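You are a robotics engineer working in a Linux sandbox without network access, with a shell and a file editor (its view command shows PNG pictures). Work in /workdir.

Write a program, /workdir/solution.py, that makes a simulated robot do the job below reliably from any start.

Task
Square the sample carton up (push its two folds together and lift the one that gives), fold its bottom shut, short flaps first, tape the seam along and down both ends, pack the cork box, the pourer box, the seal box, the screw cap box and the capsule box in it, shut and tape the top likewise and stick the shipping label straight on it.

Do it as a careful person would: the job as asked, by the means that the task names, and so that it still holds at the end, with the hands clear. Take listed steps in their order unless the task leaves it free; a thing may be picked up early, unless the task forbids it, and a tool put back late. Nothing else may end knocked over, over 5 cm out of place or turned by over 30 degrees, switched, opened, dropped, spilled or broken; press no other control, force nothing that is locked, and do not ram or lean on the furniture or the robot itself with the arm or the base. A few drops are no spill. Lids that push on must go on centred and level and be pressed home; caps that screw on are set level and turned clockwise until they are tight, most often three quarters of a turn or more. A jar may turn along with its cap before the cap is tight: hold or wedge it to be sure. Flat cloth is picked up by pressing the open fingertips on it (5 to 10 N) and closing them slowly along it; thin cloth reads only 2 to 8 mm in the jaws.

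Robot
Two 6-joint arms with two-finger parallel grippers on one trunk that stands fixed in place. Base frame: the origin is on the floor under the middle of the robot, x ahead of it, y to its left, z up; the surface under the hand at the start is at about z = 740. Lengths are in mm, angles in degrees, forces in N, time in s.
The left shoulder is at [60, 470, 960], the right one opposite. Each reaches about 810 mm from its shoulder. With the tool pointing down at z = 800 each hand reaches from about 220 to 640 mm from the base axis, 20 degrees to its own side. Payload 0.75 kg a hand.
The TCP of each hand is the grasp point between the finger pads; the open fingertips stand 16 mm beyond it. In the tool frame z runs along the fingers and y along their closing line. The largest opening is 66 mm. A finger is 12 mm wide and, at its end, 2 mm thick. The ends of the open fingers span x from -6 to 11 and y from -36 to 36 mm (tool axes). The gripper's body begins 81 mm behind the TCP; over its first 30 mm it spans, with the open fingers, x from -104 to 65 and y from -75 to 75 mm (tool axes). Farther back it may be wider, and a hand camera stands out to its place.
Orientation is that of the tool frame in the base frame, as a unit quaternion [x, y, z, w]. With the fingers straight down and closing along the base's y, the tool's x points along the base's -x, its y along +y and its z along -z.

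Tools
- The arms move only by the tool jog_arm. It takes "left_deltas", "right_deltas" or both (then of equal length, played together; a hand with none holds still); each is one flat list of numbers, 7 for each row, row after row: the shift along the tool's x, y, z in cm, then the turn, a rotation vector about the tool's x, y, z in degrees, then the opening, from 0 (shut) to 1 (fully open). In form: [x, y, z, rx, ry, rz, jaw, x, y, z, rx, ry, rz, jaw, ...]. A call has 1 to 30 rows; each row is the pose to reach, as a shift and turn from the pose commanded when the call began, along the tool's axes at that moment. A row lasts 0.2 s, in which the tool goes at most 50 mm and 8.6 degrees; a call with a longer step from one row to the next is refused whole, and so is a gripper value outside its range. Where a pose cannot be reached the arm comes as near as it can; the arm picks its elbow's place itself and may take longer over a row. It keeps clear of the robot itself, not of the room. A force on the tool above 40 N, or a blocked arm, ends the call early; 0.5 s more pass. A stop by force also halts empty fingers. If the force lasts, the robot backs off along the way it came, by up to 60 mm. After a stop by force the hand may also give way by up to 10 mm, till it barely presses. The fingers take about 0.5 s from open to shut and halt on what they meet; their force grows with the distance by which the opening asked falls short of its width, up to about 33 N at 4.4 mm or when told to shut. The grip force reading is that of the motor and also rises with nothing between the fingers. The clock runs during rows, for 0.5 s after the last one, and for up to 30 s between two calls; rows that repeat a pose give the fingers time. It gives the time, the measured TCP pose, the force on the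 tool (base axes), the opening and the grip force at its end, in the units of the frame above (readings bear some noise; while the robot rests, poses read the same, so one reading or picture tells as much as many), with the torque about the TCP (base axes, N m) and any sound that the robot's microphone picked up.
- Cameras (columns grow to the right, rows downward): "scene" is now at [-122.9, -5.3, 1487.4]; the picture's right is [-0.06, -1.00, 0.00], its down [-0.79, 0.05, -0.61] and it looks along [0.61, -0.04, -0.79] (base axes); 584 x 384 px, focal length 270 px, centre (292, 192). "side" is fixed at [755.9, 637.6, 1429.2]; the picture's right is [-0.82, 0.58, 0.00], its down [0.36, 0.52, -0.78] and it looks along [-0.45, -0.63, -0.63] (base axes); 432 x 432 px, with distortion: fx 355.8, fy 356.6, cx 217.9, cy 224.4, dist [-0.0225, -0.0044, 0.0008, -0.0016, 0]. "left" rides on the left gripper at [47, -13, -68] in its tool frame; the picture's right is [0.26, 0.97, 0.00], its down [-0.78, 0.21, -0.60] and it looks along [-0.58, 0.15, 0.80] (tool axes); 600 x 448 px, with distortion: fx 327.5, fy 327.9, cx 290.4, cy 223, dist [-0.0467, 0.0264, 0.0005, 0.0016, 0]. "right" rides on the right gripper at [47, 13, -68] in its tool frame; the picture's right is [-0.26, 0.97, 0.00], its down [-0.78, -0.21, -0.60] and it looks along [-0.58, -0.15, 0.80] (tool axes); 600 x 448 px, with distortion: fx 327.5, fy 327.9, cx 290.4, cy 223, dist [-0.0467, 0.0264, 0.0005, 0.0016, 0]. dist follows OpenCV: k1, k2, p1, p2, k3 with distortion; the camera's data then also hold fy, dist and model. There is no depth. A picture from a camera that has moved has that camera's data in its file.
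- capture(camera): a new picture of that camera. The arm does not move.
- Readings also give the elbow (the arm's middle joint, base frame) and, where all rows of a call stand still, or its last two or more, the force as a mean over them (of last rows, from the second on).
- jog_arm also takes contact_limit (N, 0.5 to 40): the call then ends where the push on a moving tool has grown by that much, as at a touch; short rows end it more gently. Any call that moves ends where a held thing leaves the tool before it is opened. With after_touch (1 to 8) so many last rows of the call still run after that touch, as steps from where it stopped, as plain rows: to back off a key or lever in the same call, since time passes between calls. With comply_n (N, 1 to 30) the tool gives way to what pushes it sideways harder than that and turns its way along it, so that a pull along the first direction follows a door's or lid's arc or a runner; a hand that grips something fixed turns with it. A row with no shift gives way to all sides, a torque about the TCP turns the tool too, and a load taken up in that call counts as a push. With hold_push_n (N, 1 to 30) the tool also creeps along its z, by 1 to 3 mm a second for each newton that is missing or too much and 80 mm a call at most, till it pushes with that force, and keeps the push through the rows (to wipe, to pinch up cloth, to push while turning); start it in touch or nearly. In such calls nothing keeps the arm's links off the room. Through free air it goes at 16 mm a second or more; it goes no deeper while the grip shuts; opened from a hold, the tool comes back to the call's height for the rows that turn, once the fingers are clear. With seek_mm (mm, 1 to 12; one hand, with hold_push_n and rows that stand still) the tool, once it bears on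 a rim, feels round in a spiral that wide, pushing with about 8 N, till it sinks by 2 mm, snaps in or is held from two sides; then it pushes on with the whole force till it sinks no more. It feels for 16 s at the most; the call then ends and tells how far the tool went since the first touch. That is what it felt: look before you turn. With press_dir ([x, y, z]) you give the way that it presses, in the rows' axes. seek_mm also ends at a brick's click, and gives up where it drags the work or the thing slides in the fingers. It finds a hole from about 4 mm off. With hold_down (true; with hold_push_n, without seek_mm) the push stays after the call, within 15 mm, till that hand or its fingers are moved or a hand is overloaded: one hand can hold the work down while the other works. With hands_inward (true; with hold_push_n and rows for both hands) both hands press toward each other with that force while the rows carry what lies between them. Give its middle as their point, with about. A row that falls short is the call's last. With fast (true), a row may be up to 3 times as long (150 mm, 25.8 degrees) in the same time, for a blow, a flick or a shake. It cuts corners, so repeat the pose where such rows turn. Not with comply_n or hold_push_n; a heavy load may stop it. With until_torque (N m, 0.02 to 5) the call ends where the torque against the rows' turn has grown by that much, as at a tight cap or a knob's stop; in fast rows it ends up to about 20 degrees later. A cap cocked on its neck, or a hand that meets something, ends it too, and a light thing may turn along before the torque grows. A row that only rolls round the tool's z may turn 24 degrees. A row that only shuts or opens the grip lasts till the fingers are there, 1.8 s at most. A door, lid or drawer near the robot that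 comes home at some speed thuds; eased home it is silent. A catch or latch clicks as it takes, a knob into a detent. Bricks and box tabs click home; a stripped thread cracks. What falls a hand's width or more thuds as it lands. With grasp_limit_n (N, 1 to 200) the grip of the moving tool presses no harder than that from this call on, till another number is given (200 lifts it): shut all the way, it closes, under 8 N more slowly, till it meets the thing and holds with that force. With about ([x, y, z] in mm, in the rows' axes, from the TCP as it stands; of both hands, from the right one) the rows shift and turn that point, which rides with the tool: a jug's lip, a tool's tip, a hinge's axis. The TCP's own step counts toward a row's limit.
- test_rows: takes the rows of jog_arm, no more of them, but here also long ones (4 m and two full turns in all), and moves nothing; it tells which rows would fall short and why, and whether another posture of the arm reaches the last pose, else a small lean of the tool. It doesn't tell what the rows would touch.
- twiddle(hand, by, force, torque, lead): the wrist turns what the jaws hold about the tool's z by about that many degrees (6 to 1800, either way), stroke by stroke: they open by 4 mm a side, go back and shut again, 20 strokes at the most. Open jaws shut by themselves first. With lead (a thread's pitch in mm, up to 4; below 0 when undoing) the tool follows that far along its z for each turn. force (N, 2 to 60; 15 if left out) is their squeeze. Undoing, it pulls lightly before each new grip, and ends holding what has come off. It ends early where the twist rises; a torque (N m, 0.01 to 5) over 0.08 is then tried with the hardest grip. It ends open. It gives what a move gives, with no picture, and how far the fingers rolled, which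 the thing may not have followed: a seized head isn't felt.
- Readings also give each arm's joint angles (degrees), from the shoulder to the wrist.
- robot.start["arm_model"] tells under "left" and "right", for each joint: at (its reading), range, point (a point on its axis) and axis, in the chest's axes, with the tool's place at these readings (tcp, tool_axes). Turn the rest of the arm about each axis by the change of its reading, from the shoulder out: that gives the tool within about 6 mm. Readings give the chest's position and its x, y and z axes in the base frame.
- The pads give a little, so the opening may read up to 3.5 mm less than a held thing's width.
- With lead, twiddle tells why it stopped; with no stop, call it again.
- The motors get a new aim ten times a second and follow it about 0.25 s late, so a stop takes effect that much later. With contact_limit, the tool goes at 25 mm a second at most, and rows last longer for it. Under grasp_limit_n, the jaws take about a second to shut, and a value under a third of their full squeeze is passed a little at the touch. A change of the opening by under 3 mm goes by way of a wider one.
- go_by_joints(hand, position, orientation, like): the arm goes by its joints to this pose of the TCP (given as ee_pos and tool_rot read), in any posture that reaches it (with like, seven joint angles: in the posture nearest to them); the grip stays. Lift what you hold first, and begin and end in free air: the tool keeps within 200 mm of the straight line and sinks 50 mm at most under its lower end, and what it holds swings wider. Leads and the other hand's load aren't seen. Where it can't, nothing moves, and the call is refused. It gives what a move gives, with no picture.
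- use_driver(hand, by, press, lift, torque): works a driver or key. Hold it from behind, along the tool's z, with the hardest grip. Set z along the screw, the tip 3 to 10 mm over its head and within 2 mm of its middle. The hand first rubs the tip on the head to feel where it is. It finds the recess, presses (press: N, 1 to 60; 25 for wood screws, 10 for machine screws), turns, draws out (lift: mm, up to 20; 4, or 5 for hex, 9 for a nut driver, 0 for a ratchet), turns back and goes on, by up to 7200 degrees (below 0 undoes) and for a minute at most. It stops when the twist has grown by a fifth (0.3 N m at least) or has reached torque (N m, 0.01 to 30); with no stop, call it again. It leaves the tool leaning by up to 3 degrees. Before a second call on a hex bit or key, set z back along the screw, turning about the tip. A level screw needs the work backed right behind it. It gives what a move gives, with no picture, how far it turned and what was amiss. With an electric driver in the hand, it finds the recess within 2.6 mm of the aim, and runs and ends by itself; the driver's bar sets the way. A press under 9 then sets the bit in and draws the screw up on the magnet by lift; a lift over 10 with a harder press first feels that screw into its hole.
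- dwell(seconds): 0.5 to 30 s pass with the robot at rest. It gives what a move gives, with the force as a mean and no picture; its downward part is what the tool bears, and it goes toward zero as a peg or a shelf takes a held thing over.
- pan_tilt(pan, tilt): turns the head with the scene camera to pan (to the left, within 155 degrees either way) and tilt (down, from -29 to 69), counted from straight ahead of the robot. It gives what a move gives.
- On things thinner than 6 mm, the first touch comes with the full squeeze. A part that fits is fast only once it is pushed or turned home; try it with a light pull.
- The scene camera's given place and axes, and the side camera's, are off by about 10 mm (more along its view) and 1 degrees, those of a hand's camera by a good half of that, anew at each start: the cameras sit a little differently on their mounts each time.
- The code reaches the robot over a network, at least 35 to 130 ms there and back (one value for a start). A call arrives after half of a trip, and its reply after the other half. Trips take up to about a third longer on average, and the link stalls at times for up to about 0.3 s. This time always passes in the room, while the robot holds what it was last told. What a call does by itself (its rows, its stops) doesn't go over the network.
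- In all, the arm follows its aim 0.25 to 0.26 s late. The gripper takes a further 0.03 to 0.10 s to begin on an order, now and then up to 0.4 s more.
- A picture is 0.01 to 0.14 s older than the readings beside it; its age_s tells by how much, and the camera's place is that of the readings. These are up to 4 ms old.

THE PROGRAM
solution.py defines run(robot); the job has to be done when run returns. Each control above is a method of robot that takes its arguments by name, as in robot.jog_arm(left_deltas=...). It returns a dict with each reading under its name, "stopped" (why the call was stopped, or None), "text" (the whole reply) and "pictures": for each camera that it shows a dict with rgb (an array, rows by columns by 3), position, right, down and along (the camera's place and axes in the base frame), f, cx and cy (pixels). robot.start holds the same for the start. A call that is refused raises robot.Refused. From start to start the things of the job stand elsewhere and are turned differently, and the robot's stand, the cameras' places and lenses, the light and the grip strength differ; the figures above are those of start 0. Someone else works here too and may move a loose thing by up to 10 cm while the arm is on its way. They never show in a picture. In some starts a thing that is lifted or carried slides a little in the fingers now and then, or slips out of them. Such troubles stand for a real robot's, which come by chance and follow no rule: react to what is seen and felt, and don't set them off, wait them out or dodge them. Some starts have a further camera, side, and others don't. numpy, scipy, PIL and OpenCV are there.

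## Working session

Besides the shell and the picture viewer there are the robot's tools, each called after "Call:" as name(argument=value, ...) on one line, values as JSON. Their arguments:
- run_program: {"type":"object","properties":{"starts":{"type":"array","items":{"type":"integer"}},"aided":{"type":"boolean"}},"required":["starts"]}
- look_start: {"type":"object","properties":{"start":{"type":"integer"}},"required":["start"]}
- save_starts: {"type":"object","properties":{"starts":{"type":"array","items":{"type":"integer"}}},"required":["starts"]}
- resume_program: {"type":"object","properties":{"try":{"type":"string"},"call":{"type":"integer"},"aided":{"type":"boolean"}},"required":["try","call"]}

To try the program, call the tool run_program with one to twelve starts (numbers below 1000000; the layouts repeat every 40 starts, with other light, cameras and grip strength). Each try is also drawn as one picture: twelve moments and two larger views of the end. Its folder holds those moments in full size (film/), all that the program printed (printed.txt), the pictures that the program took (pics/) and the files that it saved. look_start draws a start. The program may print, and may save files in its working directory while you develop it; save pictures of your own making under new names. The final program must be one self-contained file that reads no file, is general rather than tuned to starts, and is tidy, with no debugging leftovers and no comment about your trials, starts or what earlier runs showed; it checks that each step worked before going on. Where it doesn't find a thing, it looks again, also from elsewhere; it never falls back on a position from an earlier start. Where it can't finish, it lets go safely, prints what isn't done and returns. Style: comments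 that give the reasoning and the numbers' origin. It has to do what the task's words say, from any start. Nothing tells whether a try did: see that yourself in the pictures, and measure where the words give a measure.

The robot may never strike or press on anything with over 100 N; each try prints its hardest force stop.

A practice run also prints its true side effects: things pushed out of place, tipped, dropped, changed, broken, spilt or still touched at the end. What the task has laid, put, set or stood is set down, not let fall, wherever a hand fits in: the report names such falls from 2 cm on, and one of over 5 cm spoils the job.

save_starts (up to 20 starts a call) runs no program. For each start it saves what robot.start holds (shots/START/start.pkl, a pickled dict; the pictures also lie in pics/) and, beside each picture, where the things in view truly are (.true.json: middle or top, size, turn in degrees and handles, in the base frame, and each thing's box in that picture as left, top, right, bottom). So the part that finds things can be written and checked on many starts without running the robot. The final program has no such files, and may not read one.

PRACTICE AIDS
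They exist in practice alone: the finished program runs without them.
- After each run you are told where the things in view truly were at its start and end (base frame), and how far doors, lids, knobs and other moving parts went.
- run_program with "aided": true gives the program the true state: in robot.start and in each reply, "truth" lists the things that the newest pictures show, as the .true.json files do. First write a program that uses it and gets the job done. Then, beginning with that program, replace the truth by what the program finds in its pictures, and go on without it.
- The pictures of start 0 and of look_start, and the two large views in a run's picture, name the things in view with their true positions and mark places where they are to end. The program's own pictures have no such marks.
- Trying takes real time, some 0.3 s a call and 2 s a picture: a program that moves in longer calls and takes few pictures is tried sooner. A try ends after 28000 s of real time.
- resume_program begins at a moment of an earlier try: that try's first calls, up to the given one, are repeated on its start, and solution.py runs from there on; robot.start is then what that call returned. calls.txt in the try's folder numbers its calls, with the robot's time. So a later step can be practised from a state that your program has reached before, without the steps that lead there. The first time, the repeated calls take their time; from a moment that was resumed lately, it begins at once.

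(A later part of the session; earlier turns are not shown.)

Call:
run_program(starts=[278,302,241,243,245,247,249,251,253,255,257,259])

```text
start 278: the program ran to its end; ended at 1214 s after 644 calls; force stops 0; side effects: none; picture: runs/113_start278/film.png
truly, at the start (base frame, mm): sample carton middle [445.0, -165.0, 742.0], turned -90.0 degrees; cork box middle [319.0, 45.0, 759.0], turned -118.0 degrees; sample carton inside top [400.0, -165.0, 828.0], turned -90.0 degrees; pourer box middle [420.0, 50.0, 760.0], turned -93.0 degrees; seal box middle [511.0, -3.0, 757.0], turned 23.0 degrees; screw cap box middle [340.0, 197.0, 758.0], turned 104.0 degrees; capsule box middle [542.0, 197.0, 760.0], turned -106.0 degrees; shipping label middle [605.0, 60.0, 815.0], turned -90.0 degrees; sample carton front bottom flap middle [351.0, -165.0, 742.0], turned to 0.0 degrees (shut 90.0, open 0.0); sample carton left bottom flap middle [355.0, -130.0, 749.0], turned to 0.0 degrees (shut 90.0, open 0.0); sample carton back bottom flap middle [351.0, -335.0, 752.0], turned to 0.0 degrees (shut 90.0, open 0.0); sample carton left wall middle [445.0, -130.0, 749.0], turned to 2.0 degrees (shut 90.0, open 0.0); sample carton back wall middle [445.0, -335.0, 752.0], turned to 178.0 degrees (shut 90.0, open 0.0); sample carton right bottom flap middle [355.0, -370.0, 745.0], turned to -0.0 degrees (shut 90.0, open 0.0); sample carton right wall middle [445.0, -370.0, 745.0], turned to 2.0 degrees (shut 90.0, open 0.0); sample carton front top flap middle [539.0, -165.0, 742.0], turned to 0.0 degrees (shut 90.0, open 0.0)
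truly, at the end (base frame, mm): sample carton middle [451.0, -129.0, 792.0], turned -49.0 degrees; cork box middle [431.0, -238.0, 766.0], turned 132.0 degrees; sample carton inside top [386.0, -186.0, 748.0], turned -49.0 degrees; pourer box middle [428.0, -234.0, 805.0], turned 132.0 degrees; seal box middle [378.0, -118.0, 764.0], turned 132.0 degrees; screw cap box middle [328.0, -168.0, 765.0], turned -46.0 degrees; capsule box middle [328.0, -167.0, 803.0], turned 134.0 degrees; shipping label middle [416.0, -156.0, 845.0], turned -139.0 degrees; red tape gun middle [480.0, -605.0, 769.0], turned 9.0 degrees; clamp disc middle [375.0, 765.0, 750.0], turned -90.0 degrees
truly, parts that move: sample carton front bottom flap turns from 90 (shut) to 0 (open) degrees: 0 at the start, 0 to 90.3 on the way, 90 at the end; sample carton left bottom flap turns from 90 (shut) to 0 (open) degrees: 0 at the start, 0 to 100.8 on the way, 89.7 at the end; sample carton back bottom flap turns from 90 (shut) to 0 (open) degrees: 0 at the start, 0 to 90.3 on the way, 90 at the end; sample carton left wall turns from 90 (shut) to 0 (open) degrees: 2 at the start, 2 to 129.3 on the way, 89.7 at the end; sample carton back wall turns from 90 (shut) to 0 (open) degrees: 178 at the start, 50.7 to 178 on the way, 90.3 at the end; sample carton right bottom flap turns from 90 (shut) to 0 (open) degrees: -0 at the start, -0 to 101.2 on the way, 89.7 at the end; sample carton right wall turns from 90 (shut) to 0 (open) degrees: 2 at the start, 2 to 129.3 on the way, 89.7 at the end; sample carton front top flap turns from 90 (shut) to 0 (open) degrees: 0 at the start, -0.5 to 90.3 on the way, 90.2 at the end
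The carton is packed, taped and labelled.

start 302: the program ran to its end; ended at 1190 s after 649 calls; force stops 0; side effects: none; picture: runs/113_start302/film.png
truly, at the start (base frame, mm): sample carton middle [494.0, -156.0, 742.0], turned -85.0 degrees; cork box middle [380.0, 78.0, 759.0], turned 98.0 degrees; sample carton inside top [450.0, -160.0, 828.0], turned -85.0 degrees; pourer box middle [449.0, 311.0, 760.0], turned 148.0 degrees; seal box middle [546.0, 113.0, 757.0], turned -178.0 degrees; screw cap box middle [423.0, 198.0, 758.0], turned -174.0 degrees; capsule box middle [638.0, 231.0, 760.0], turned 51.0 degrees; shipping label middle [660.0, 101.0, 815.0], turned -93.0 degrees; sample carton left bottom flap middle [401.0, -129.0, 749.0], turned to 0.0 degrees (shut 90.0, open 0.0); sample carton front bottom flap middle [401.0, -164.0, 742.0], turned to 0.0 degrees (shut 90.0, open 0.0); sample carton left wall middle [491.0, -121.0, 749.0], turned to 2.0 degrees (shut 90.0, open 0.0); clamp disc middle [425.0, 815.0, 750.0], turned -90.0 degrees; sample carton back bottom flap middle [416.0, -333.0, 752.0], turned to 0.0 degrees (shut 90.0, open 0.0); sample carton left top flap middle [581.0, -113.0, 749.0], turned to 0.0 degrees (shut 90.0, open 0.0); sample carton front top flap middle [588.0, -147.0, 742.0], turned to 0.0 degrees (shut 90.0, open 0.0); sample carton back wall middle [509.0, -325.0, 752.0], turned to 178.0 degrees (shut 90.0, open 0.0)
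truly, at the end (base frame, mm): sample carton middle [457.0, -111.0, 792.0], turned -47.0 degrees; cork box middle [438.0, -214.0, 766.0], turned -47.0 degrees; sample carton inside top [393.0, -170.0, 748.0], turned -47.0 degrees; pourer box middle [438.0, -214.0, 805.0], turned 133.0 degrees; seal box middle [389.0, -99.0, 764.0], turned 133.0 degrees; screw cap box middle [343.0, -154.0, 765.0], turned 134.0 degrees; capsule box middle [347.0, -150.0, 803.0], turned -47.0 degrees; shipping label middle [427.0, -141.0, 845.0], turned -136.0 degrees
truly, parts that move: sample carton left bottom flap turns from 90 (shut) to 0 (open) degrees: 0 at the start, 0 to 111.9 on the way, 89.7 at the end; sample carton front bottom flap turns from 90 (shut) to 0 (open) degrees: 0 at the start, 0 to 90.3 on the way, 90 at the end; sample carton left wall turns from 90 (shut) to 0 (open) degrees: 2 at the start, 2 to 130.3 on the way, 87.7 at the end; sample carton back bottom flap turns from 90 (shut) to 0 (open) degrees: 0 at the start, 0 to 90.3 on the way, 90 at the end; sample carton left top flap turns from 90 (shut) to 0 (open) degrees: 0 at the start, 0 to 99.7 on the way, 89.9 at the end; sample carton front top flap turns from 90 (shut) to 0 (open) degrees: 0 at the start, -0.8 to 90.3 on the way, 90.2 at the end; sample carton back wall turns from 90 (shut) to 0 (open) degrees: 178 at the start, 49.7 to 178 on the way, 92.3 at the end; sample carton back top flap turns from 90 (shut) to 0 (open) degrees: 0 at the start, -2.8 to 90.3 on the way, 89.7 at the end
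Folding again, as the flaps jam.
The carton is packed, taped and labelled.

start 241: the program ran to its end; ended at 1026 s after 561 calls; force stops 0; side effects: none; picture: runs/113_start241/film.png
truly, at the start (base frame, mm): sample carton middle [475.0, -61.0, 742.0], turned -86.0 degrees; cork box middle [451.0, 155.0, 759.0], turned 118.0 degrees; sample carton inside top [430.0, -64.0, 828.0], turned -86.0 degrees; pourer box middle [367.0, 367.0, 760.0], turned -169.0 degrees; seal box middle [632.0, 277.0, 757.0], turned -147.0 degrees; screw cap box middle [333.0, 200.0, 758.0], turned 109.0 degrees; capsule box middle [486.0, 304.0, 760.0], turned -149.0 degrees; shipping label middle [590.0, 129.0, 815.0], turned -84.0 degrees; sample carton front bottom flap middle [381.0, -68.0, 742.0], turned to 0.0 degrees (shut 90.0, open 0.0); sample carton left bottom flap middle [382.0, -33.0, 749.0], turned to 0.0 degrees (shut 90.0, open 0.0); sample carton back bottom flap middle [393.0, -237.0, 752.0], turned to 0.0 degrees (shut 90.0, open 0.0); sample carton left wall middle [472.0, -26.0, 749.0], turned to 2.0 degrees (shut 90.0, open 0.0); sample carton right bottom flap middle [400.0, -272.0, 745.0], turned to -0.0 degrees (shut 90.0, open 0.0); sample carton back wall middle [487.0, -231.0, 752.0], turned to 178.0 degrees (shut 90.0, open 0.0); sample carton right wall middle [489.0, -266.0, 745.0], turned to 2.0 degrees (shut 90.0, open 0.0); sample carton left top flap middle [562.0, -20.0, 749.0], turned to 0.0 degrees (shut 90.0, open 0.0)
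truly, at the end (base frame, mm): cork box middle [444.0, -241.0, 766.0], turned 132.0 degrees; sample carton inside top [398.0, -191.0, 748.0], turned -48.0 degrees; pourer box middle [441.0, -242.0, 805.0], turned 131.0 degrees; seal box middle [395.0, -120.0, 764.0], turned -49.0 degrees; screw cap box middle [342.0, -170.0, 765.0], turned -48.0 degrees; capsule box middle [344.0, -170.0, 803.0], turned 132.0 degrees; shipping label middle [427.0, -157.0, 845.0], turned -138.0 degrees
truly, parts that move: sample carton front bottom flap turns from 90 (shut) to 0 (open) degrees: 0 at the start, 0 to 90.3 on the way, 90 at the end; sample carton left bottom flap turns from 90 (shut) to 0 (open) degrees: 0 at the start, 0 to 101.5 on the way, 89.7 at the end; sample carton back bottom flap turns from 90 (shut) to 0 (open) degrees: 0 at the start, 0 to 90.3 on the way, 90 at the end; sample carton left wall turns from 90 (shut) to 0 (open) degrees: 2 at the start, 2 to 128.7 on the way, 89.7 at the end; sample carton right bottom flap turns from 90 (shut) to 0 (open) degrees: -0 at the start, -0 to 102 on the way, 89.7 at the end; sample carton back wall turns from 90 (shut) to 0 (open) degrees: 178 at the start, 51.3 to 178 on the way, 90.3 at the end; sample carton right wall turns from 90 (shut) to 0 (open) degrees: 2 at the start, 2 to 128.7 on the way, 89.7 at the end; sample carton left top flap turns from 90 (shut) to 0 (open) degrees: 0 at the start, 0 to 99.8 on the way, 90 at the end
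The carton is packed, taped and labelled.

start 243: the program ran to its end; ended at 1186 s after 622 calls; force stops 0; side effects: none; picture: runs/113_start243/film.png
truly, at the start (base frame, mm): sample carton middle [389.0, -192.0, 742.0], turned -68.0 degrees; cork box middle [312.0, 63.0, 759.0], turned 86.0 degrees; sample carton inside top [348.0, -209.0, 828.0], turned -68.0 degrees; pourer box middle [350.0, 294.0, 760.0], turned 130.0 degrees; seal box middle [489.0, 4.0, 757.0], turned -28.0 degrees; screw cap box middle [392.0, 87.0, 758.0], turned -80.0 degrees; capsule box middle [491.0, 125.0, 760.0], turned -28.0 degrees; shipping label middle [590.0, 54.0, 815.0], turned -92.0 degrees; sample carton back wall middle [453.0, -349.0, 752.0], turned to 178.0 degrees (shut 90.0, open 0.0); sample carton back bottom flap middle [367.0, -385.0, 752.0], turned to 0.0 degrees (shut 90.0, open 0.0); sample carton left wall middle [375.0, -159.0, 749.0], turned to 2.0 degrees (shut 90.0, open 0.0); sample carton front bottom flap middle [302.0, -228.0, 742.0], turned to 0.0 degrees (shut 90.0, open 0.0); sample carton left bottom flap middle [292.0, -194.0, 749.0], turned to 0.0 degrees (shut 90.0, open 0.0); sample carton back top flap middle [540.0, -313.0, 752.0], turned to 0.0 degrees (shut 90.0, open 0.0); sample carton front top flap middle [476.0, -156.0, 742.0], turned to 0.0 degrees (shut 90.0, open 0.0); sample carton left top flap middle [459.0, -125.0, 749.0], turned to 0.0 degrees (shut 90.0, open 0.0)
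truly, at the end (base frame, mm): sample carton middle [451.0, -151.0, 792.0], turned -52.0 degrees; cork box middle [426.0, -261.0, 766.0], turned 130.0 degrees; sample carton inside top [383.0, -205.0, 748.0], turned -52.0 degrees; pourer box middle [428.0, -259.0, 805.0], turned -51.0 degrees; seal box middle [380.0, -136.0, 764.0], turned -50.0 degrees; screw cap box middle [329.0, -185.0, 765.0], turned 130.0 degrees; capsule box middle [329.0, -178.0, 803.0], turned -48.0 degrees; shipping label middle [414.0, -176.0, 845.0], turned -141.0 degrees; clamp disc middle [375.0, 765.0, 750.0], turned -90.0 degrees
truly, parts that move: sample carton back wall turns from 90 (shut) to 0 (open) degrees: 178 at the start, 49 to 178 on the way, 90.3 at the end; sample carton back bottom flap turns from 90 (shut) to 0 (open) degrees: 0 at the start, 0 to 90.3 on the way, 90 at the end; sample carton left wall turns from 90 (shut) to 0 (open) degrees: 2 at the start, 2 to 131 on the way, 89.7 at the end; sample carton front bottom flap turns from 90 (shut) to 0 (open) degrees: 0 at the start, 0 to 90.3 on the way, 90 at the end; sample carton left bottom flap turns from 90 (shut) to 0 (open) degrees: 0 at the start, 0 to 104.2 on the way, 89.7 at the end; sample carton back top flap turns from 90 (shut) to 0 (open) degrees: 0 at the start, -1.8 to 90.3 on the way, 89.7 at the end; sample carton front top flap turns from 90 (shut) to 0 (open) degrees: 0 at the start, 0 to 90.3 on the way, 90.2 at the end; sample carton left top flap turns from 90 (shut) to 0 (open) degrees: 0 at the start, -0.3 to 99.9 on the way, 90 at the end
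The carton is packed, taped and labelled.

start 245: the program ran to its end; ended at 1163 s after 613 calls; force stops 0; side effects: none; picture: runs/113_start245/film.png
truly, at the start (base frame, mm): sample carton middle [426.0, -79.0, 742.0], turned -113.0 degrees; cork box middle [396.0, 318.0, 759.0], turned 100.0 degrees; sample carton inside top [385.0, -61.0, 828.0], turned -113.0 degrees; pourer box middle [448.0, 119.0, 760.0], turned 86.0 degrees; seal box middle [500.0, 358.0, 757.0], turned 16.0 degrees; screw cap box middle [289.0, 216.0, 758.0], turned 94.0 degrees; capsule box middle [309.0, 105.0, 760.0], turned -153.0 degrees; shipping label middle [542.0, 199.0, 815.0], turned -74.0 degrees; sample carton left bottom flap middle [357.0, -11.0, 749.0], turned to 0.0 degrees (shut 90.0, open 0.0); sample carton front bottom flap middle [340.0, -42.0, 742.0], turned to 0.0 degrees (shut 90.0, open 0.0); sample carton left wall middle [440.0, -46.0, 749.0], turned to 2.0 degrees (shut 90.0, open 0.0); sample carton back bottom flap middle [273.0, -198.0, 752.0], turned to 0.0 degrees (shut 90.0, open 0.0); sample carton back wall middle [359.0, -235.0, 752.0], turned to 178.0 degrees (shut 90.0, open 0.0); sample carton left top flap middle [523.0, -82.0, 749.0], turned to 0.0 degrees (shut 90.0, open 0.0); sample carton front top flap middle [512.0, -116.0, 742.0], turned to 0.0 degrees (shut 90.0, open 0.0); sample carton right bottom flap middle [263.0, -232.0, 745.0], turned to -0.0 degrees (shut 90.0, open 0.0)
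truly, at the end (base frame, mm): cork box middle [423.0, -217.0, 766.0], turned -44.0 degrees; sample carton inside top [384.0, -174.0, 748.0], turned -44.0 degrees; pourer box middle [431.0, -221.0, 805.0], turned -44.0 degrees; seal box middle [382.0, -103.0, 764.0], turned -45.0 degrees; screw cap box middle [328.0, -160.0, 765.0], turned -44.0 degrees; capsule box middle [331.0, -157.0, 803.0], turned 135.0 degrees; shipping label middle [418.0, -139.0, 845.0], turned -134.0 degrees
truly, parts that move: sample carton left bottom flap turns from 90 (shut) to 0 (open) degrees: 0 at the start, 0 to 111.2 on the way, 89.7 at the end; sample carton front bottom flap turns from 90 (shut) to 0 (open) degrees: 0 at the start, -8.2 to 90.3 on the way, 90 at the end; sample carton left wall turns from 90 (shut) to 0 (open) degrees: 2 at the start, 2 to 128 on the way, 89 at the end; sample carton back bottom flap turns from 90 (shut) to 0 (open) degrees: 0 at the start, -15.6 to 90.3 on the way, 90 at the end; sample carton back wall turns from 90 (shut) to 0 (open) degrees: 178 at the start, 52 to 178 on the way, 91 at the end; sample carton left top flap turns from 90 (shut) to 0 (open) degrees: 0 at the start, 0 to 99.7 on the way, 89.9 at the end; sample carton front top flap turns from 90 (shut) to 0 (open) degrees: 0 at the start, 0 to 90.3 on the way, 90.2 at the end; sample carton right bottom flap turns from 90 (shut) to 0 (open) degrees: -0 at the start, -0 to 95.4 on the way, 89.7 at the end
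Folding again, as a long flap locks on a short one.
The carton is packed, taped and labelled.

start 247: the program ran to its end; ended at 1100 s after 596 calls; force stops 0; side effects: none; picture: runs/113_start247/film.png
truly, at the start (base frame, mm): sample carton middle [383.0, -165.0, 742.0], turned -80.0 degrees; cork box middle [324.0, 66.0, 759.0], turned -50.0 degrees; sample carton inside top [339.0, -173.0, 828.0], turned -80.0 degrees; pourer box middle [422.0, 50.0, 760.0], turned 82.0 degrees; seal box middle [515.0, 146.0, 757.0], turned 107.0 degrees; screw cap box middle [355.0, 187.0, 758.0], turned -43.0 degrees; capsule box middle [357.0, 274.0, 760.0], turned 179.0 degrees; shipping label middle [639.0, 82.0, 815.0], turned -91.0 degrees; sample carton left wall middle [377.0, -131.0, 749.0], turned to 2.0 degrees (shut 90.0, open 0.0); sample carton left bottom flap middle [288.0, -146.0, 749.0], turned to 0.0 degrees (shut 90.0, open 0.0); sample carton front bottom flap middle [290.0, -181.0, 742.0], turned to 0.0 degrees (shut 90.0, open 0.0); sample carton back wall middle [411.0, -333.0, 752.0], turned to 178.0 degrees (shut 90.0, open 0.0); sample carton back bottom flap middle [318.0, -348.0, 752.0], turned to 0.0 degrees (shut 90.0, open 0.0); sample carton left top flap middle [465.0, -116.0, 749.0], turned to 0.0 degrees (shut 90.0, open 0.0); sample carton front top flap middle [475.0, -150.0, 742.0], turned to 0.0 degrees (shut 90.0, open 0.0); sample carton back top flap middle [503.0, -317.0, 752.0], turned to 0.0 degrees (shut 90.0, open 0.0)
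truly, at the end (base frame, mm): cork box middle [415.0, -227.0, 766.0], turned 138.0 degrees; sample carton inside top [375.0, -191.0, 748.0], turned -44.0 degrees; pourer box middle [424.0, -235.0, 805.0], turned -42.0 degrees; screw cap box middle [317.0, -175.0, 765.0], turned -41.0 degrees; capsule box middle [324.0, -174.0, 803.0], turned 139.0 degrees; shipping label middle [405.0, -158.0, 845.0], turned -134.0 degrees; red tape gun middle [489.0, -574.0, 769.0], turned -4.0 degrees
truly, parts that move: sample carton left wall turns from 90 (shut) to 0 (open) degrees: 2 at the start, 2 to 127.4 on the way, 89.8 at the end; sample carton left bottom flap turns from 90 (shut) to 0 (open) degrees: 0 at the start, 0 to 103.4 on the way, 89.7 at the end; sample carton front bottom flap turns from 90 (shut) to 0 (open) degrees: 0 at the start, 0 to 90.3 on the way, 90 at the end; sample carton back wall turns from 90 (shut) to 0 (open) degrees: 178 at the start, 52.6 to 178 on the way, 90.2 at the end; sample carton back bottom flap turns from 90 (shut) to 0 (open) degrees: 0 at the start, 0 to 90.3 on the way, 90 at the end; sample carton left top flap turns from 90 (shut) to 0 (open) degrees: 0 at the start, 0 to 99.8 on the way, 89.9 at the end; sample carton front top flap turns from 90 (shut) to 0 (open) degrees: 0 at the start, -0.7 to 90.3 on the way, 90.2 at the end; sample carton back top flap turns from 90 (shut) to 0 (open) degrees: 0 at the start, -1.6 to 90.3 on the way, 89.7 at the end
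The carton is packed, taped and labelled.

start 249: the program ran to its end; ended at 1159 s after 605 calls; force stops 0; side effects: none; picture: runs/113_start249/film.png
truly, at the start (base frame, mm): sample carton middle [354.0, -151.0, 742.0], turned -73.0 degrees; cork box middle [331.0, 31.0, 759.0], turned -10.0 degrees; sample carton inside top [312.0, -164.0, 828.0], turned -73.0 degrees; pourer box middle [524.0, 319.0, 760.0], turned -151.0 degrees; seal box middle [418.0, 279.0, 757.0], turned 115.0 degrees; screw cap box middle [319.0, 130.0, 758.0], turned 21.0 degrees; capsule box middle [312.0, 274.0, 760.0], turned -105.0 degrees; shipping label middle [582.0, 89.0, 815.0], turned -84.0 degrees; sample carton left wall middle [344.0, -117.0, 749.0], turned to 2.0 degrees (shut 90.0, open 0.0); sample carton left bottom flap middle [258.0, -144.0, 749.0], turned to 0.0 degrees (shut 90.0, open 0.0); sample carton left top flap middle [430.0, -91.0, 749.0], turned to 0.0 degrees (shut 90.0, open 0.0); sample carton front bottom flap middle [264.0, -178.0, 742.0], turned to 0.0 degrees (shut 90.0, open 0.0); sample carton front top flap middle [444.0, -124.0, 742.0], turned to 0.0 degrees (shut 90.0, open 0.0); sample carton back wall middle [404.0, -314.0, 752.0], turned to 178.0 degrees (shut 90.0, open 0.0); sample carton back bottom flap middle [314.0, -341.0, 752.0], turned to 0.0 degrees (shut 90.0, open 0.0); sample carton back top flap middle [493.0, -286.0, 752.0], turned to 0.0 degrees (shut 90.0, open 0.0)
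truly, at the end (base frame, mm): cork box middle [407.0, -237.0, 766.0], turned -47.0 degrees; sample carton inside top [368.0, -194.0, 748.0], turned -49.0 degrees; pourer box middle [409.0, -240.0, 805.0], turned 134.0 degrees; seal box middle [363.0, -121.0, 764.0], turned -47.0 degrees; screw cap box middle [317.0, -176.0, 765.0], turned -46.0 degrees; capsule box middle [322.0, -176.0, 803.0], turned 135.0 degrees; shipping label middle [402.0, -165.0, 845.0], turned -138.0 degrees; clamp disc middle [325.0, 815.0, 750.0], turned -90.0 degrees
truly, parts that move: sample carton left wall turns from 90 (shut) to 0 (open) degrees: 2 at the start, 2 to 127.3 on the way, 89.7 at the end; sample carton left bottom flap turns from 90 (shut) to 0 (open) degrees: 0 at the start, 0 to 97.4 on the way, 89.7 at the end; sample carton left top flap turns from 90 (shut) to 0 (open) degrees: 0 at the start, 0 to 99.8 on the way, 90 at the end; sample carton front bottom flap turns from 90 (shut) to 0 (open) degrees: 0 at the start, -0.2 to 90.3 on the way, 90 at the end; sample carton front top flap turns from 90 (shut) to 0 (open) degrees: 0 at the start, 0 to 90.3 on the way, 90.2 at the end; sample carton back wall turns from 90 (shut) to 0 (open) degrees: 178 at the start, 52.7 to 178 on the way, 90.3 at the end; sample carton back bottom flap turns from 90 (shut) to 0 (open) degrees: 0 at the start, -0.5 to 90.3 on the way, 90 at the end; sample carton back top flap turns from 90 (shut) to 0 (open) degrees: 0 at the start, -1.6 to 90.3 on the way, 89.7 at the end
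The carton is packed, taped and labelled.

start 251: the program ran to its end; ended at 1244 s after 647 calls; force stops 0; side effects: none; picture: runs/113_start251/film.png
truly, at the start (base frame, mm): sample carton middle [428.0, -116.0, 742.0], turned -100.0 degrees; cork box middle [325.0, 144.0, 759.0], turned -89.0 degrees; sample carton inside top [384.0, -108.0, 828.0], turned -100.0 degrees; pourer box middle [427.0, 119.0, 760.0], turned -103.0 degrees; seal box middle [501.0, 81.0, 757.0], turned 88.0 degrees; screw cap box middle [480.0, 264.0, 758.0], turned 88.0 degrees; capsule box middle [358.0, 320.0, 760.0], turned -80.0 degrees; shipping label middle [617.0, 159.0, 815.0], turned -98.0 degrees; sample carton left wall middle [434.0, -82.0, 749.0], turned to 2.0 degrees (shut 90.0, open 0.0); sample carton front bottom flap middle [335.0, -100.0, 742.0], turned to 0.0 degrees (shut 90.0, open 0.0); sample carton left bottom flap middle [346.0, -66.0, 749.0], turned to 0.0 degrees (shut 90.0, open 0.0); sample carton back wall middle [397.0, -284.0, 752.0], turned to 178.0 degrees (shut 90.0, open 0.0); sample carton back bottom flap middle [305.0, -267.0, 752.0], turned to 0.0 degrees (shut 90.0, open 0.0); sample carton front top flap middle [520.0, -133.0, 742.0], turned to 0.0 degrees (shut 90.0, open 0.0); sample carton left top flap middle [523.0, -98.0, 749.0], turned to 0.0 degrees (shut 90.0, open 0.0); sample carton right wall middle [391.0, -318.0, 745.0], turned to 2.0 degrees (shut 90.0, open 0.0)
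truly, at the end (base frame, mm): sample carton middle [443.0, -130.0, 792.0], turned -47.0 degrees; cork box middle [427.0, -238.0, 766.0], turned 133.0 degrees; sample carton inside top [380.0, -189.0, 748.0], turned -47.0 degrees; pourer box middle [422.0, -238.0, 805.0], turned -47.0 degrees; seal box middle [386.0, -121.0, 764.0], turned -50.0 degrees; screw cap box middle [324.0, -174.0, 765.0], turned -47.0 degrees; capsule box middle [330.0, -166.0, 803.0], turned 134.0 degrees; shipping label middle [411.0, -157.0, 845.0], turned -137.0 degrees
truly, parts that move: sample carton left wall turns from 90 (shut) to 0 (open) degrees: 2 at the start, 2 to 124.3 on the way, 89.2 at the end; sample carton front bottom flap turns from 90 (shut) to 0 (open) degrees: 0 at the start, -0.1 to 90.3 on the way, 90 at the end; sample carton left bottom flap turns from 90 (shut) to 0 (open) degrees: 0 at the start, 0 to 113.4 on the way, 89.7 at the end; sample carton back wall turns from 90 (shut) to 0 (open) degrees: 178 at the start, 55.7 to 178 on the way, 90.8 at the end; sample carton back bottom flap turns from 90 (shut) to 0 (open) degrees: 0 at the start, -0.1 to 90.3 on the way, 90 at the end; sample carton front top flap turns from 90 (shut) to 0 (open) degrees: 0 at the start, -0.1 to 90.3 on the way, 90.2 at the end; sample carton left top flap turns from 90 (shut) to 0 (open) degrees: 0 at the start, 0 to 99.7 on the way, 90 at the end; sample carton right wall turns from 90 (shut) to 0 (open) degrees: 2 at the start, 2 to 124.3 on the way, 89.2 at the end
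Trying again, as the tape gun is not in the jaws.
Trying again, as the gun does not give.
The carton is packed, taped and labelled.

start 253: the program ran to its end; ended at 1129 s after 626 calls; force stops 0; side effects: none; picture: runs/113_start253/film.png
truly, at the start (base frame, mm): sample carton middle [413.0, -148.0, 742.0], turned -73.0 degrees; cork box middle [325.0, 63.0, 759.0], turned -103.0 degrees; sample carton inside top [370.0, -162.0, 828.0], turned -73.0 degrees; pourer box middle [417.0, 59.0, 760.0], turned -102.0 degrees; seal box middle [521.0, 65.0, 757.0], turned -131.0 degrees; screw cap box middle [389.0, 222.0, 758.0], turned -8.0 degrees; capsule box middle [571.0, 221.0, 760.0], turned 18.0 degrees; shipping label middle [618.0, 39.0, 815.0], turned -82.0 degrees; sample carton front bottom flap middle [323.0, -176.0, 742.0], turned to 0.0 degrees (shut 90.0, open 0.0); sample carton left bottom flap middle [316.0, -142.0, 749.0], turned to 0.0 degrees (shut 90.0, open 0.0); sample carton left wall middle [402.0, -115.0, 749.0], turned to 2.0 degrees (shut 90.0, open 0.0); sample carton back bottom flap middle [374.0, -338.0, 752.0], turned to 0.0 degrees (shut 90.0, open 0.0); sample carton back wall middle [463.0, -310.0, 752.0], turned to 178.0 degrees (shut 90.0, open 0.0); sample carton left top flap middle [488.0, -88.0, 749.0], turned to 0.0 degrees (shut 90.0, open 0.0); sample carton front top flap middle [502.0, -120.0, 742.0], turned to 0.0 degrees (shut 90.0, open 0.0); sample carton back top flap middle [553.0, -282.0, 752.0], turned to 0.0 degrees (shut 90.0, open 0.0)
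truly, at the end (base frame, mm): sample carton middle [446.0, -136.0, 792.0], turned -44.0 degrees; cork box middle [423.0, -235.0, 766.0], turned 134.0 degrees; sample carton inside top [386.0, -198.0, 748.0], turned -44.0 degrees; pourer box middle [432.0, -245.0, 805.0], turned 135.0 degrees; seal box middle [377.0, -128.0, 764.0], turned 137.0 degrees; screw cap box middle [328.0, -179.0, 765.0], turned -44.0 degrees; capsule box middle [336.0, -178.0, 803.0], turned -44.0 degrees; shipping label middle [416.0, -166.0, 845.0], turned -135.0 degrees; clamp disc middle [375.0, 765.0, 750.0], turned -90.0 degrees
truly, parts that move: sample carton front bottom flap turns from 90 (shut) to 0 (open) degrees: 0 at the start, 0 to 90.3 on the way, 90 at the end; sample carton left bottom flap turns from 90 (shut) to 0 (open) degrees: 0 at the start, 0 to 113.6 on the way, 89.7 at the end; sample carton left wall turns from 90 (shut) to 0 (open) degrees: 2 at the start, 2 to 130.8 on the way, 89.4 at the end; sample carton back bottom flap turns from 90 (shut) to 0 (open) degrees: 0 at the start, 0 to 90.3 on the way, 90 at the end; sample carton back wall turns from 90 (shut) to 0 (open) degrees: 178 at the start, 49.2 to 178 on the way, 90.6 at the end; sample carton left top flap turns from 90 (shut) to 0 (open) degrees: 0 at the start, 0 to 99.9 on the way, 90 at the end; sample carton front top flap turns from 90 (shut) to 0 (open) degrees: 0 at the start, 0 to 90.3 on the way, 90.3 at the end; sample carton back top flap turns from 90 (shut) to 0 (open) degrees: 0 at the start, -2.7 to 90.3 on the way, 89.7 at the end
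The carton is packed, taped and labelled.

start 255: the program ran to its end; ended at 1107 s after 613 calls; force stops 0; side effects: none; picture: runs/113_start255/film.png
truly, at the start (base frame, mm): sample carton middle [395.0, -215.0, 742.0], turned -90.0 degrees; cork box middle [273.0, 47.0, 759.0], turned 51.0 degrees; sample carton inside top [350.0, -215.0, 828.0], turned -90.0 degrees; pourer box middle [455.0, -35.0, 760.0], turned -47.0 degrees; seal box middle [552.0, 141.0, 757.0], turned 94.0 degrees; screw cap box middle [360.0, 204.0, 758.0], turned -101.0 degrees; capsule box middle [430.0, 110.0, 760.0], turned 4.0 degrees; shipping label middle [555.0, 10.0, 815.0], turned -90.0 degrees; sample carton left bottom flap middle [305.0, -180.0, 749.0], turned to 0.0 degrees (shut 90.0, open 0.0); sample carton left wall middle [395.0, -180.0, 749.0], turned to 2.0 degrees (shut 90.0, open 0.0); sample carton front bottom flap middle [301.0, -215.0, 742.0], turned to 0.0 degrees (shut 90.0, open 0.0); sample carton back bottom flap middle [301.0, -385.0, 752.0], turned to 0.0 degrees (shut 90.0, open 0.0); sample carton back wall middle [395.0, -385.0, 752.0], turned to 178.0 degrees (shut 90.0, open 0.0); sample carton left top flap middle [485.0, -180.0, 749.0], turned to 0.0 degrees (shut 90.0, open 0.0); sample carton front top flap middle [489.0, -215.0, 742.0], turned to 0.0 degrees (shut 90.0, open 0.0); sample carton right bottom flap middle [305.0, -420.0, 745.0], turned to -0.0 degrees (shut 90.0, open 0.0)
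truly, at the end (base frame, mm): sample carton middle [435.0, -157.0, 792.0], turned -49.0 degrees; cork box middle [414.0, -265.0, 766.0], turned -47.0 degrees; sample carton inside top [370.0, -214.0, 748.0], turned -49.0 degrees; pourer box middle [410.0, -265.0, 805.0], turned -49.0 degrees; seal box middle [382.0, -143.0, 764.0], turned -49.0 degrees; screw cap box middle [318.0, -197.0, 765.0], turned 133.0 degrees; capsule box middle [313.0, -190.0, 803.0], turned -48.0 degrees; shipping label middle [397.0, -183.0, 845.0], turned -138.0 degrees; red tape gun middle [432.0, -657.0, 769.0], turned 9.0 degrees; clamp disc middle [325.0, 715.0, 750.0], turned -90.0 degrees
truly, parts that move: sample carton left bottom flap turns from 90 (shut) to 0 (open) degrees: 0 at the start, 0 to 107.9 on the way, 89.7 at the end; sample carton left wall turns from 90 (shut) to 0 (open) degrees: 2 at the start, 2 to 128.4 on the way, 89.6 at the end; sample carton front bottom flap turns from 90 (shut) to 0 (open) degrees: 0 at the start, 0 to 90.3 on the way, 90 at the end; sample carton back bottom flap turns from 90 (shut) to 0 (open) degrees: 0 at the start, 0 to 90.3 on the way, 90 at the end; sample carton back wall turns from 90 (shut) to 0 (open) degrees: 178 at the start, 51.6 to 178 on the way, 90.4 at the end; sample carton left top flap turns from 90 (shut) to 0 (open) degrees: 0 at the start, 0 to 97.3 on the way, 89.9 at the end; sample carton front top flap turns from 90 (shut) to 0 (open) degrees: 0 at the start, 0 to 90.3 on the way, 90.2 at the end; sample carton right bottom flap turns from 90 (shut) to 0 (open) degrees: -0 at the start, -0 to 107.2 on the way, 89.7 at the end
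The carton is packed, taped and labelled.

start 257: the program ran to its end; ended at 1293 s after 712 calls; force stops 0; side effects: none; picture: runs/113_start257/film.png
truly, at the start (base frame, mm): sample carton middle [437.0, -90.0, 742.0], turned -89.0 degrees; cork box middle [332.0, 171.0, 759.0], turned -79.0 degrees; sample carton inside top [392.0, -90.0, 828.0], turned -89.0 degrees; pourer box middle [428.0, 104.0, 760.0], turned -98.0 degrees; seal box middle [480.0, 218.0, 757.0], turned -70.0 degrees; screw cap box middle [414.0, 322.0, 758.0], turned -36.0 degrees; capsule box middle [543.0, 344.0, 760.0], turned -42.0 degrees; shipping label middle [590.0, 178.0, 815.0], turned -102.0 degrees; sample carton left bottom flap middle [346.0, -56.0, 749.0], turned to 0.0 degrees (shut 90.0, open 0.0); sample carton front bottom flap middle [343.0, -91.0, 742.0], turned to 0.0 degrees (shut 90.0, open 0.0); sample carton left wall middle [436.0, -54.0, 749.0], turned to 2.0 degrees (shut 90.0, open 0.0); sample carton back bottom flap middle [346.0, -261.0, 752.0], turned to 0.0 degrees (shut 90.0, open 0.0); sample carton back wall middle [440.0, -259.0, 752.0], turned to 178.0 degrees (shut 90.0, open 0.0); sample carton right bottom flap middle [351.0, -296.0, 745.0], turned to -0.0 degrees (shut 90.0, open 0.0); sample carton left top flap middle [526.0, -53.0, 749.0], turned to 0.0 degrees (shut 90.0, open 0.0); sample carton front top flap middle [531.0, -88.0, 742.0], turned to 0.0 degrees (shut 90.0, open 0.0)
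truly, at the end (base frame, mm): cork box middle [415.0, -226.0, 766.0], turned -49.0 degrees; sample carton inside top [375.0, -185.0, 748.0], turned -50.0 degrees; pourer box middle [420.0, -240.0, 805.0], turned 130.0 degrees; seal box middle [393.0, -120.0, 764.0], turned 128.0 degrees; screw cap box middle [322.0, -166.0, 765.0], turned 130.0 degrees; capsule box middle [326.0, -169.0, 803.0], turned 130.0 degrees; shipping label middle [411.0, -150.0, 845.0], turned -139.0 degrees
truly, parts that move: sample carton left bottom flap turns from 90 (shut) to 0 (open) degrees: 0 at the start, 0 to 105.9 on the way, 89.7 at the end; sample carton front bottom flap turns from 90 (shut) to 0 (open) degrees: 0 at the start, 0 to 90.3 on the way, 90 at the end; sample carton left wall turns from 90 (shut) to 0 (open) degrees: 2 at the start, 2 to 129.3 on the way, 89.6 at the end; sample carton back bottom flap turns from 90 (shut) to 0 (open) degrees: 0 at the start, 0 to 90.3 on the way, 90 at the end; sample carton back wall turns from 90 (shut) to 0 (open) degrees: 178 at the start, 50.7 to 178 on the way, 90.4 at the end; sample carton right bottom flap turns from 90 (shut) to 0 (open) degrees: -0 at the start, -0 to 98.4 on the way, 89.7 at the end; sample carton left top flap turns from 90 (shut) to 0 (open) degrees: 0 at the start, 0 to 99.8 on the way, 89.9 at the end; sample carton front top flap turns from 90 (shut) to 0 (open) degrees: 0 at the start, 0 to 90.3 on the way, 90.2 at the end
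Trying again, as the gun does not give.
The carton is packed, taped and labelled.

start 259: the program ran to its end; ended at 1152 s after 637 calls; force stops 0; side effects: none; picture: runs/113_start259/film.png
truly, at the start (base frame, mm): sample carton middle [351.0, -196.0, 742.0], turned -81.0 degrees; cork box middle [334.0, 27.0, 759.0], turned -56.0 degrees; sample carton inside top [306.0, -203.0, 828.0], turned -81.0 degrees; pourer box middle [427.0, 26.0, 760.0], turned -86.0 degrees; seal box middle [358.0, 248.0, 757.0], turned 5.0 degrees; screw cap box middle [517.0, 34.0, 758.0], turned -91.0 degrees; capsule box middle [412.0, 164.0, 760.0], turned 151.0 degrees; shipping label middle [617.0, 120.0, 815.0], turned -108.0 degrees; sample carton back top flap middle [470.0, -348.0, 752.0], turned to 0.0 degrees (shut 90.0, open 0.0); sample carton back wall middle [378.0, -363.0, 752.0], turned to 178.0 degrees (shut 90.0, open 0.0); sample carton front top flap middle [443.0, -181.0, 742.0], turned to 0.0 degrees (shut 90.0, open 0.0); sample carton back bottom flap middle [285.0, -379.0, 752.0], turned to 0.0 degrees (shut 90.0, open 0.0); sample carton left top flap middle [434.0, -147.0, 749.0], turned to 0.0 degrees (shut 90.0, open 0.0); sample carton left wall middle [345.0, -161.0, 749.0], turned to 2.0 degrees (shut 90.0, open 0.0); leaflet middle [747.0, -285.0, 873.0], turned -100.0 degrees; sample carton front bottom flap middle [258.0, -211.0, 742.0], turned to 0.0 degrees (shut 90.0, open 0.0)
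truly, at the end (base frame, mm): sample carton middle [441.0, -132.0, 792.0], turned -50.0 degrees; cork box middle [422.0, -237.0, 766.0], turned -52.0 degrees; sample carton inside top [375.0, -188.0, 748.0], turned -50.0 degrees; pourer box middle [418.0, -237.0, 805.0], turned -52.0 degrees; seal box middle [381.0, -115.0, 764.0], turned 127.0 degrees; screw cap box middle [323.0, -160.0, 765.0], turned -53.0 degrees; capsule box middle [330.0, -164.0, 803.0], turned -51.0 degrees; shipping label middle [406.0, -161.0, 845.0], turned -140.0 degrees; clamp disc middle [375.0, 765.0, 750.0], turned -90.0 degrees; red tape gun middle [509.0, -652.0, 769.0], turned 9.0 degrees
truly, parts that move: sample carton back top flap turns from 90 (shut) to 0 (open) degrees: 0 at the start, -1.6 to 90.3 on the way, 89.8 at the end; sample carton back wall turns from 90 (shut) to 0 (open) degrees: 178 at the start, 53.4 to 178 on the way, 90.1 at the end; sample carton front top flap turns from 90 (shut) to 0 (open) degrees: 0 at the start, -0.6 to 90.3 on the way, 90.2 at the end; sample carton back bottom flap turns from 90 (shut) to 0 (open) degrees: 0 at the start, -0.3 to 90.3 on the way, 90 at the end; sample carton left top flap turns from 90 (shut) to 0 (open) degrees: 0 at the start, 0 to 99.8 on the way, 89.9 at the end; sample carton left wall turns from 90 (shut) to 0 (open) degrees: 2 at the start, 2 to 126.6 on the way, 89.9 at the end; sample carton front bottom flap turns from 90 (shut) to 0 (open) degrees: 0 at the start, 0 to 90.3 on the way, 90 at the end; sample carton left bottom flap turns from 90 (shut) to 0 (open) degrees: 0 at the start, 0 to 104.9 on the way, 89.7 at the end
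The carton is packed, taped and labelled.
```

```bash
cd /workdir; cat tools/ends.py; python tools/ends.py 113 tmp/a.png 278 302 241 243 245 247; python tools/ends.py 113 tmp/b.png 249 251 253 255 257 259
```

```text
"""ends.py RUN out starts...: the end-wall views of both tapings and the final scene"""
import sys,glob,os,re
from PIL import Image,ImageDraw
run,out,starts=sys.argv[1],sys.argv[2],sys.argv[3:]
W,H=270,202
M=Image.new('RGB',(5*W,H*len(starts)))
for r,s in enumerate(starts):
    d=f'runs/{run}_start{s}'
    P=sorted((int(os.path.basename(f).split('_')[0]),os.path.basename(f).split('_')[1][:-4],f) for f in glob.glob(d+'/pics/*.png'))
    hits=[(a[2],b[2]) for a,b,c in zip(P,P[1:],P[2:]) if (a[1],b[1],c[1])==('left','right','scene') and 2<=b[0]-a[0]<=3 and c[0]-b[0]==1 and a[0]>200]
    print(s,[os.path.basename(h[0]) for h in hits])
    first=[h for h in hits if int(os.path.basename(h[0]).split('_')[0])<P[-1][0]*0.75][-1]
    for k,f in enumerate([*first,*hits[-1]]):
        M.paste(Image.open(f).convert('RGB').resize((W,H)),(k*W,r*H))
    f=[p[2] for p in P if p[1]=='right'][-1]
    M.paste(Image.open(f).convert('RGB').resize((W,H)),(4*W,r*H))
    ImageDraw.Draw(M).text((4,r*H+4),s,fill='yellow')
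M.save(out)
278 ['297_left.png', '358_left.png', '568_left.png', '629_left.png']
302 ['289_left.png', '353_left.png', '572_left.png', '633_left.png']
241 ['245_left.png', '305_left.png', '488_left.png', '550_left.png']
243 ['257_left.png', '321_left.png', '532_left.png', '593_left.png']
245 ['274_left.png', '338_left.png', '534_left.png', '596_left.png']
247 ['267_left.png', '327_left.png', '519_left.png', '581_left.png']
249 ['264_left.png', '328_left.png', '532_left.png', '593_left.png']
251 ['248_left.png', '313_left.png', '504_left.png', '594_left.png']
253 ['297_left.png', '360_left.png', '560_left.png', '620_left.png']
255 ['267_left.png', '331_left.png', '533_left.png', '596_left.png']
257 ['328_left.png', '356_left.png', '419_left.png', '639_left.png', '701_left.png']
259 ['300_left.png', '361_left.png', '569_left.png', '628_left.png']
```

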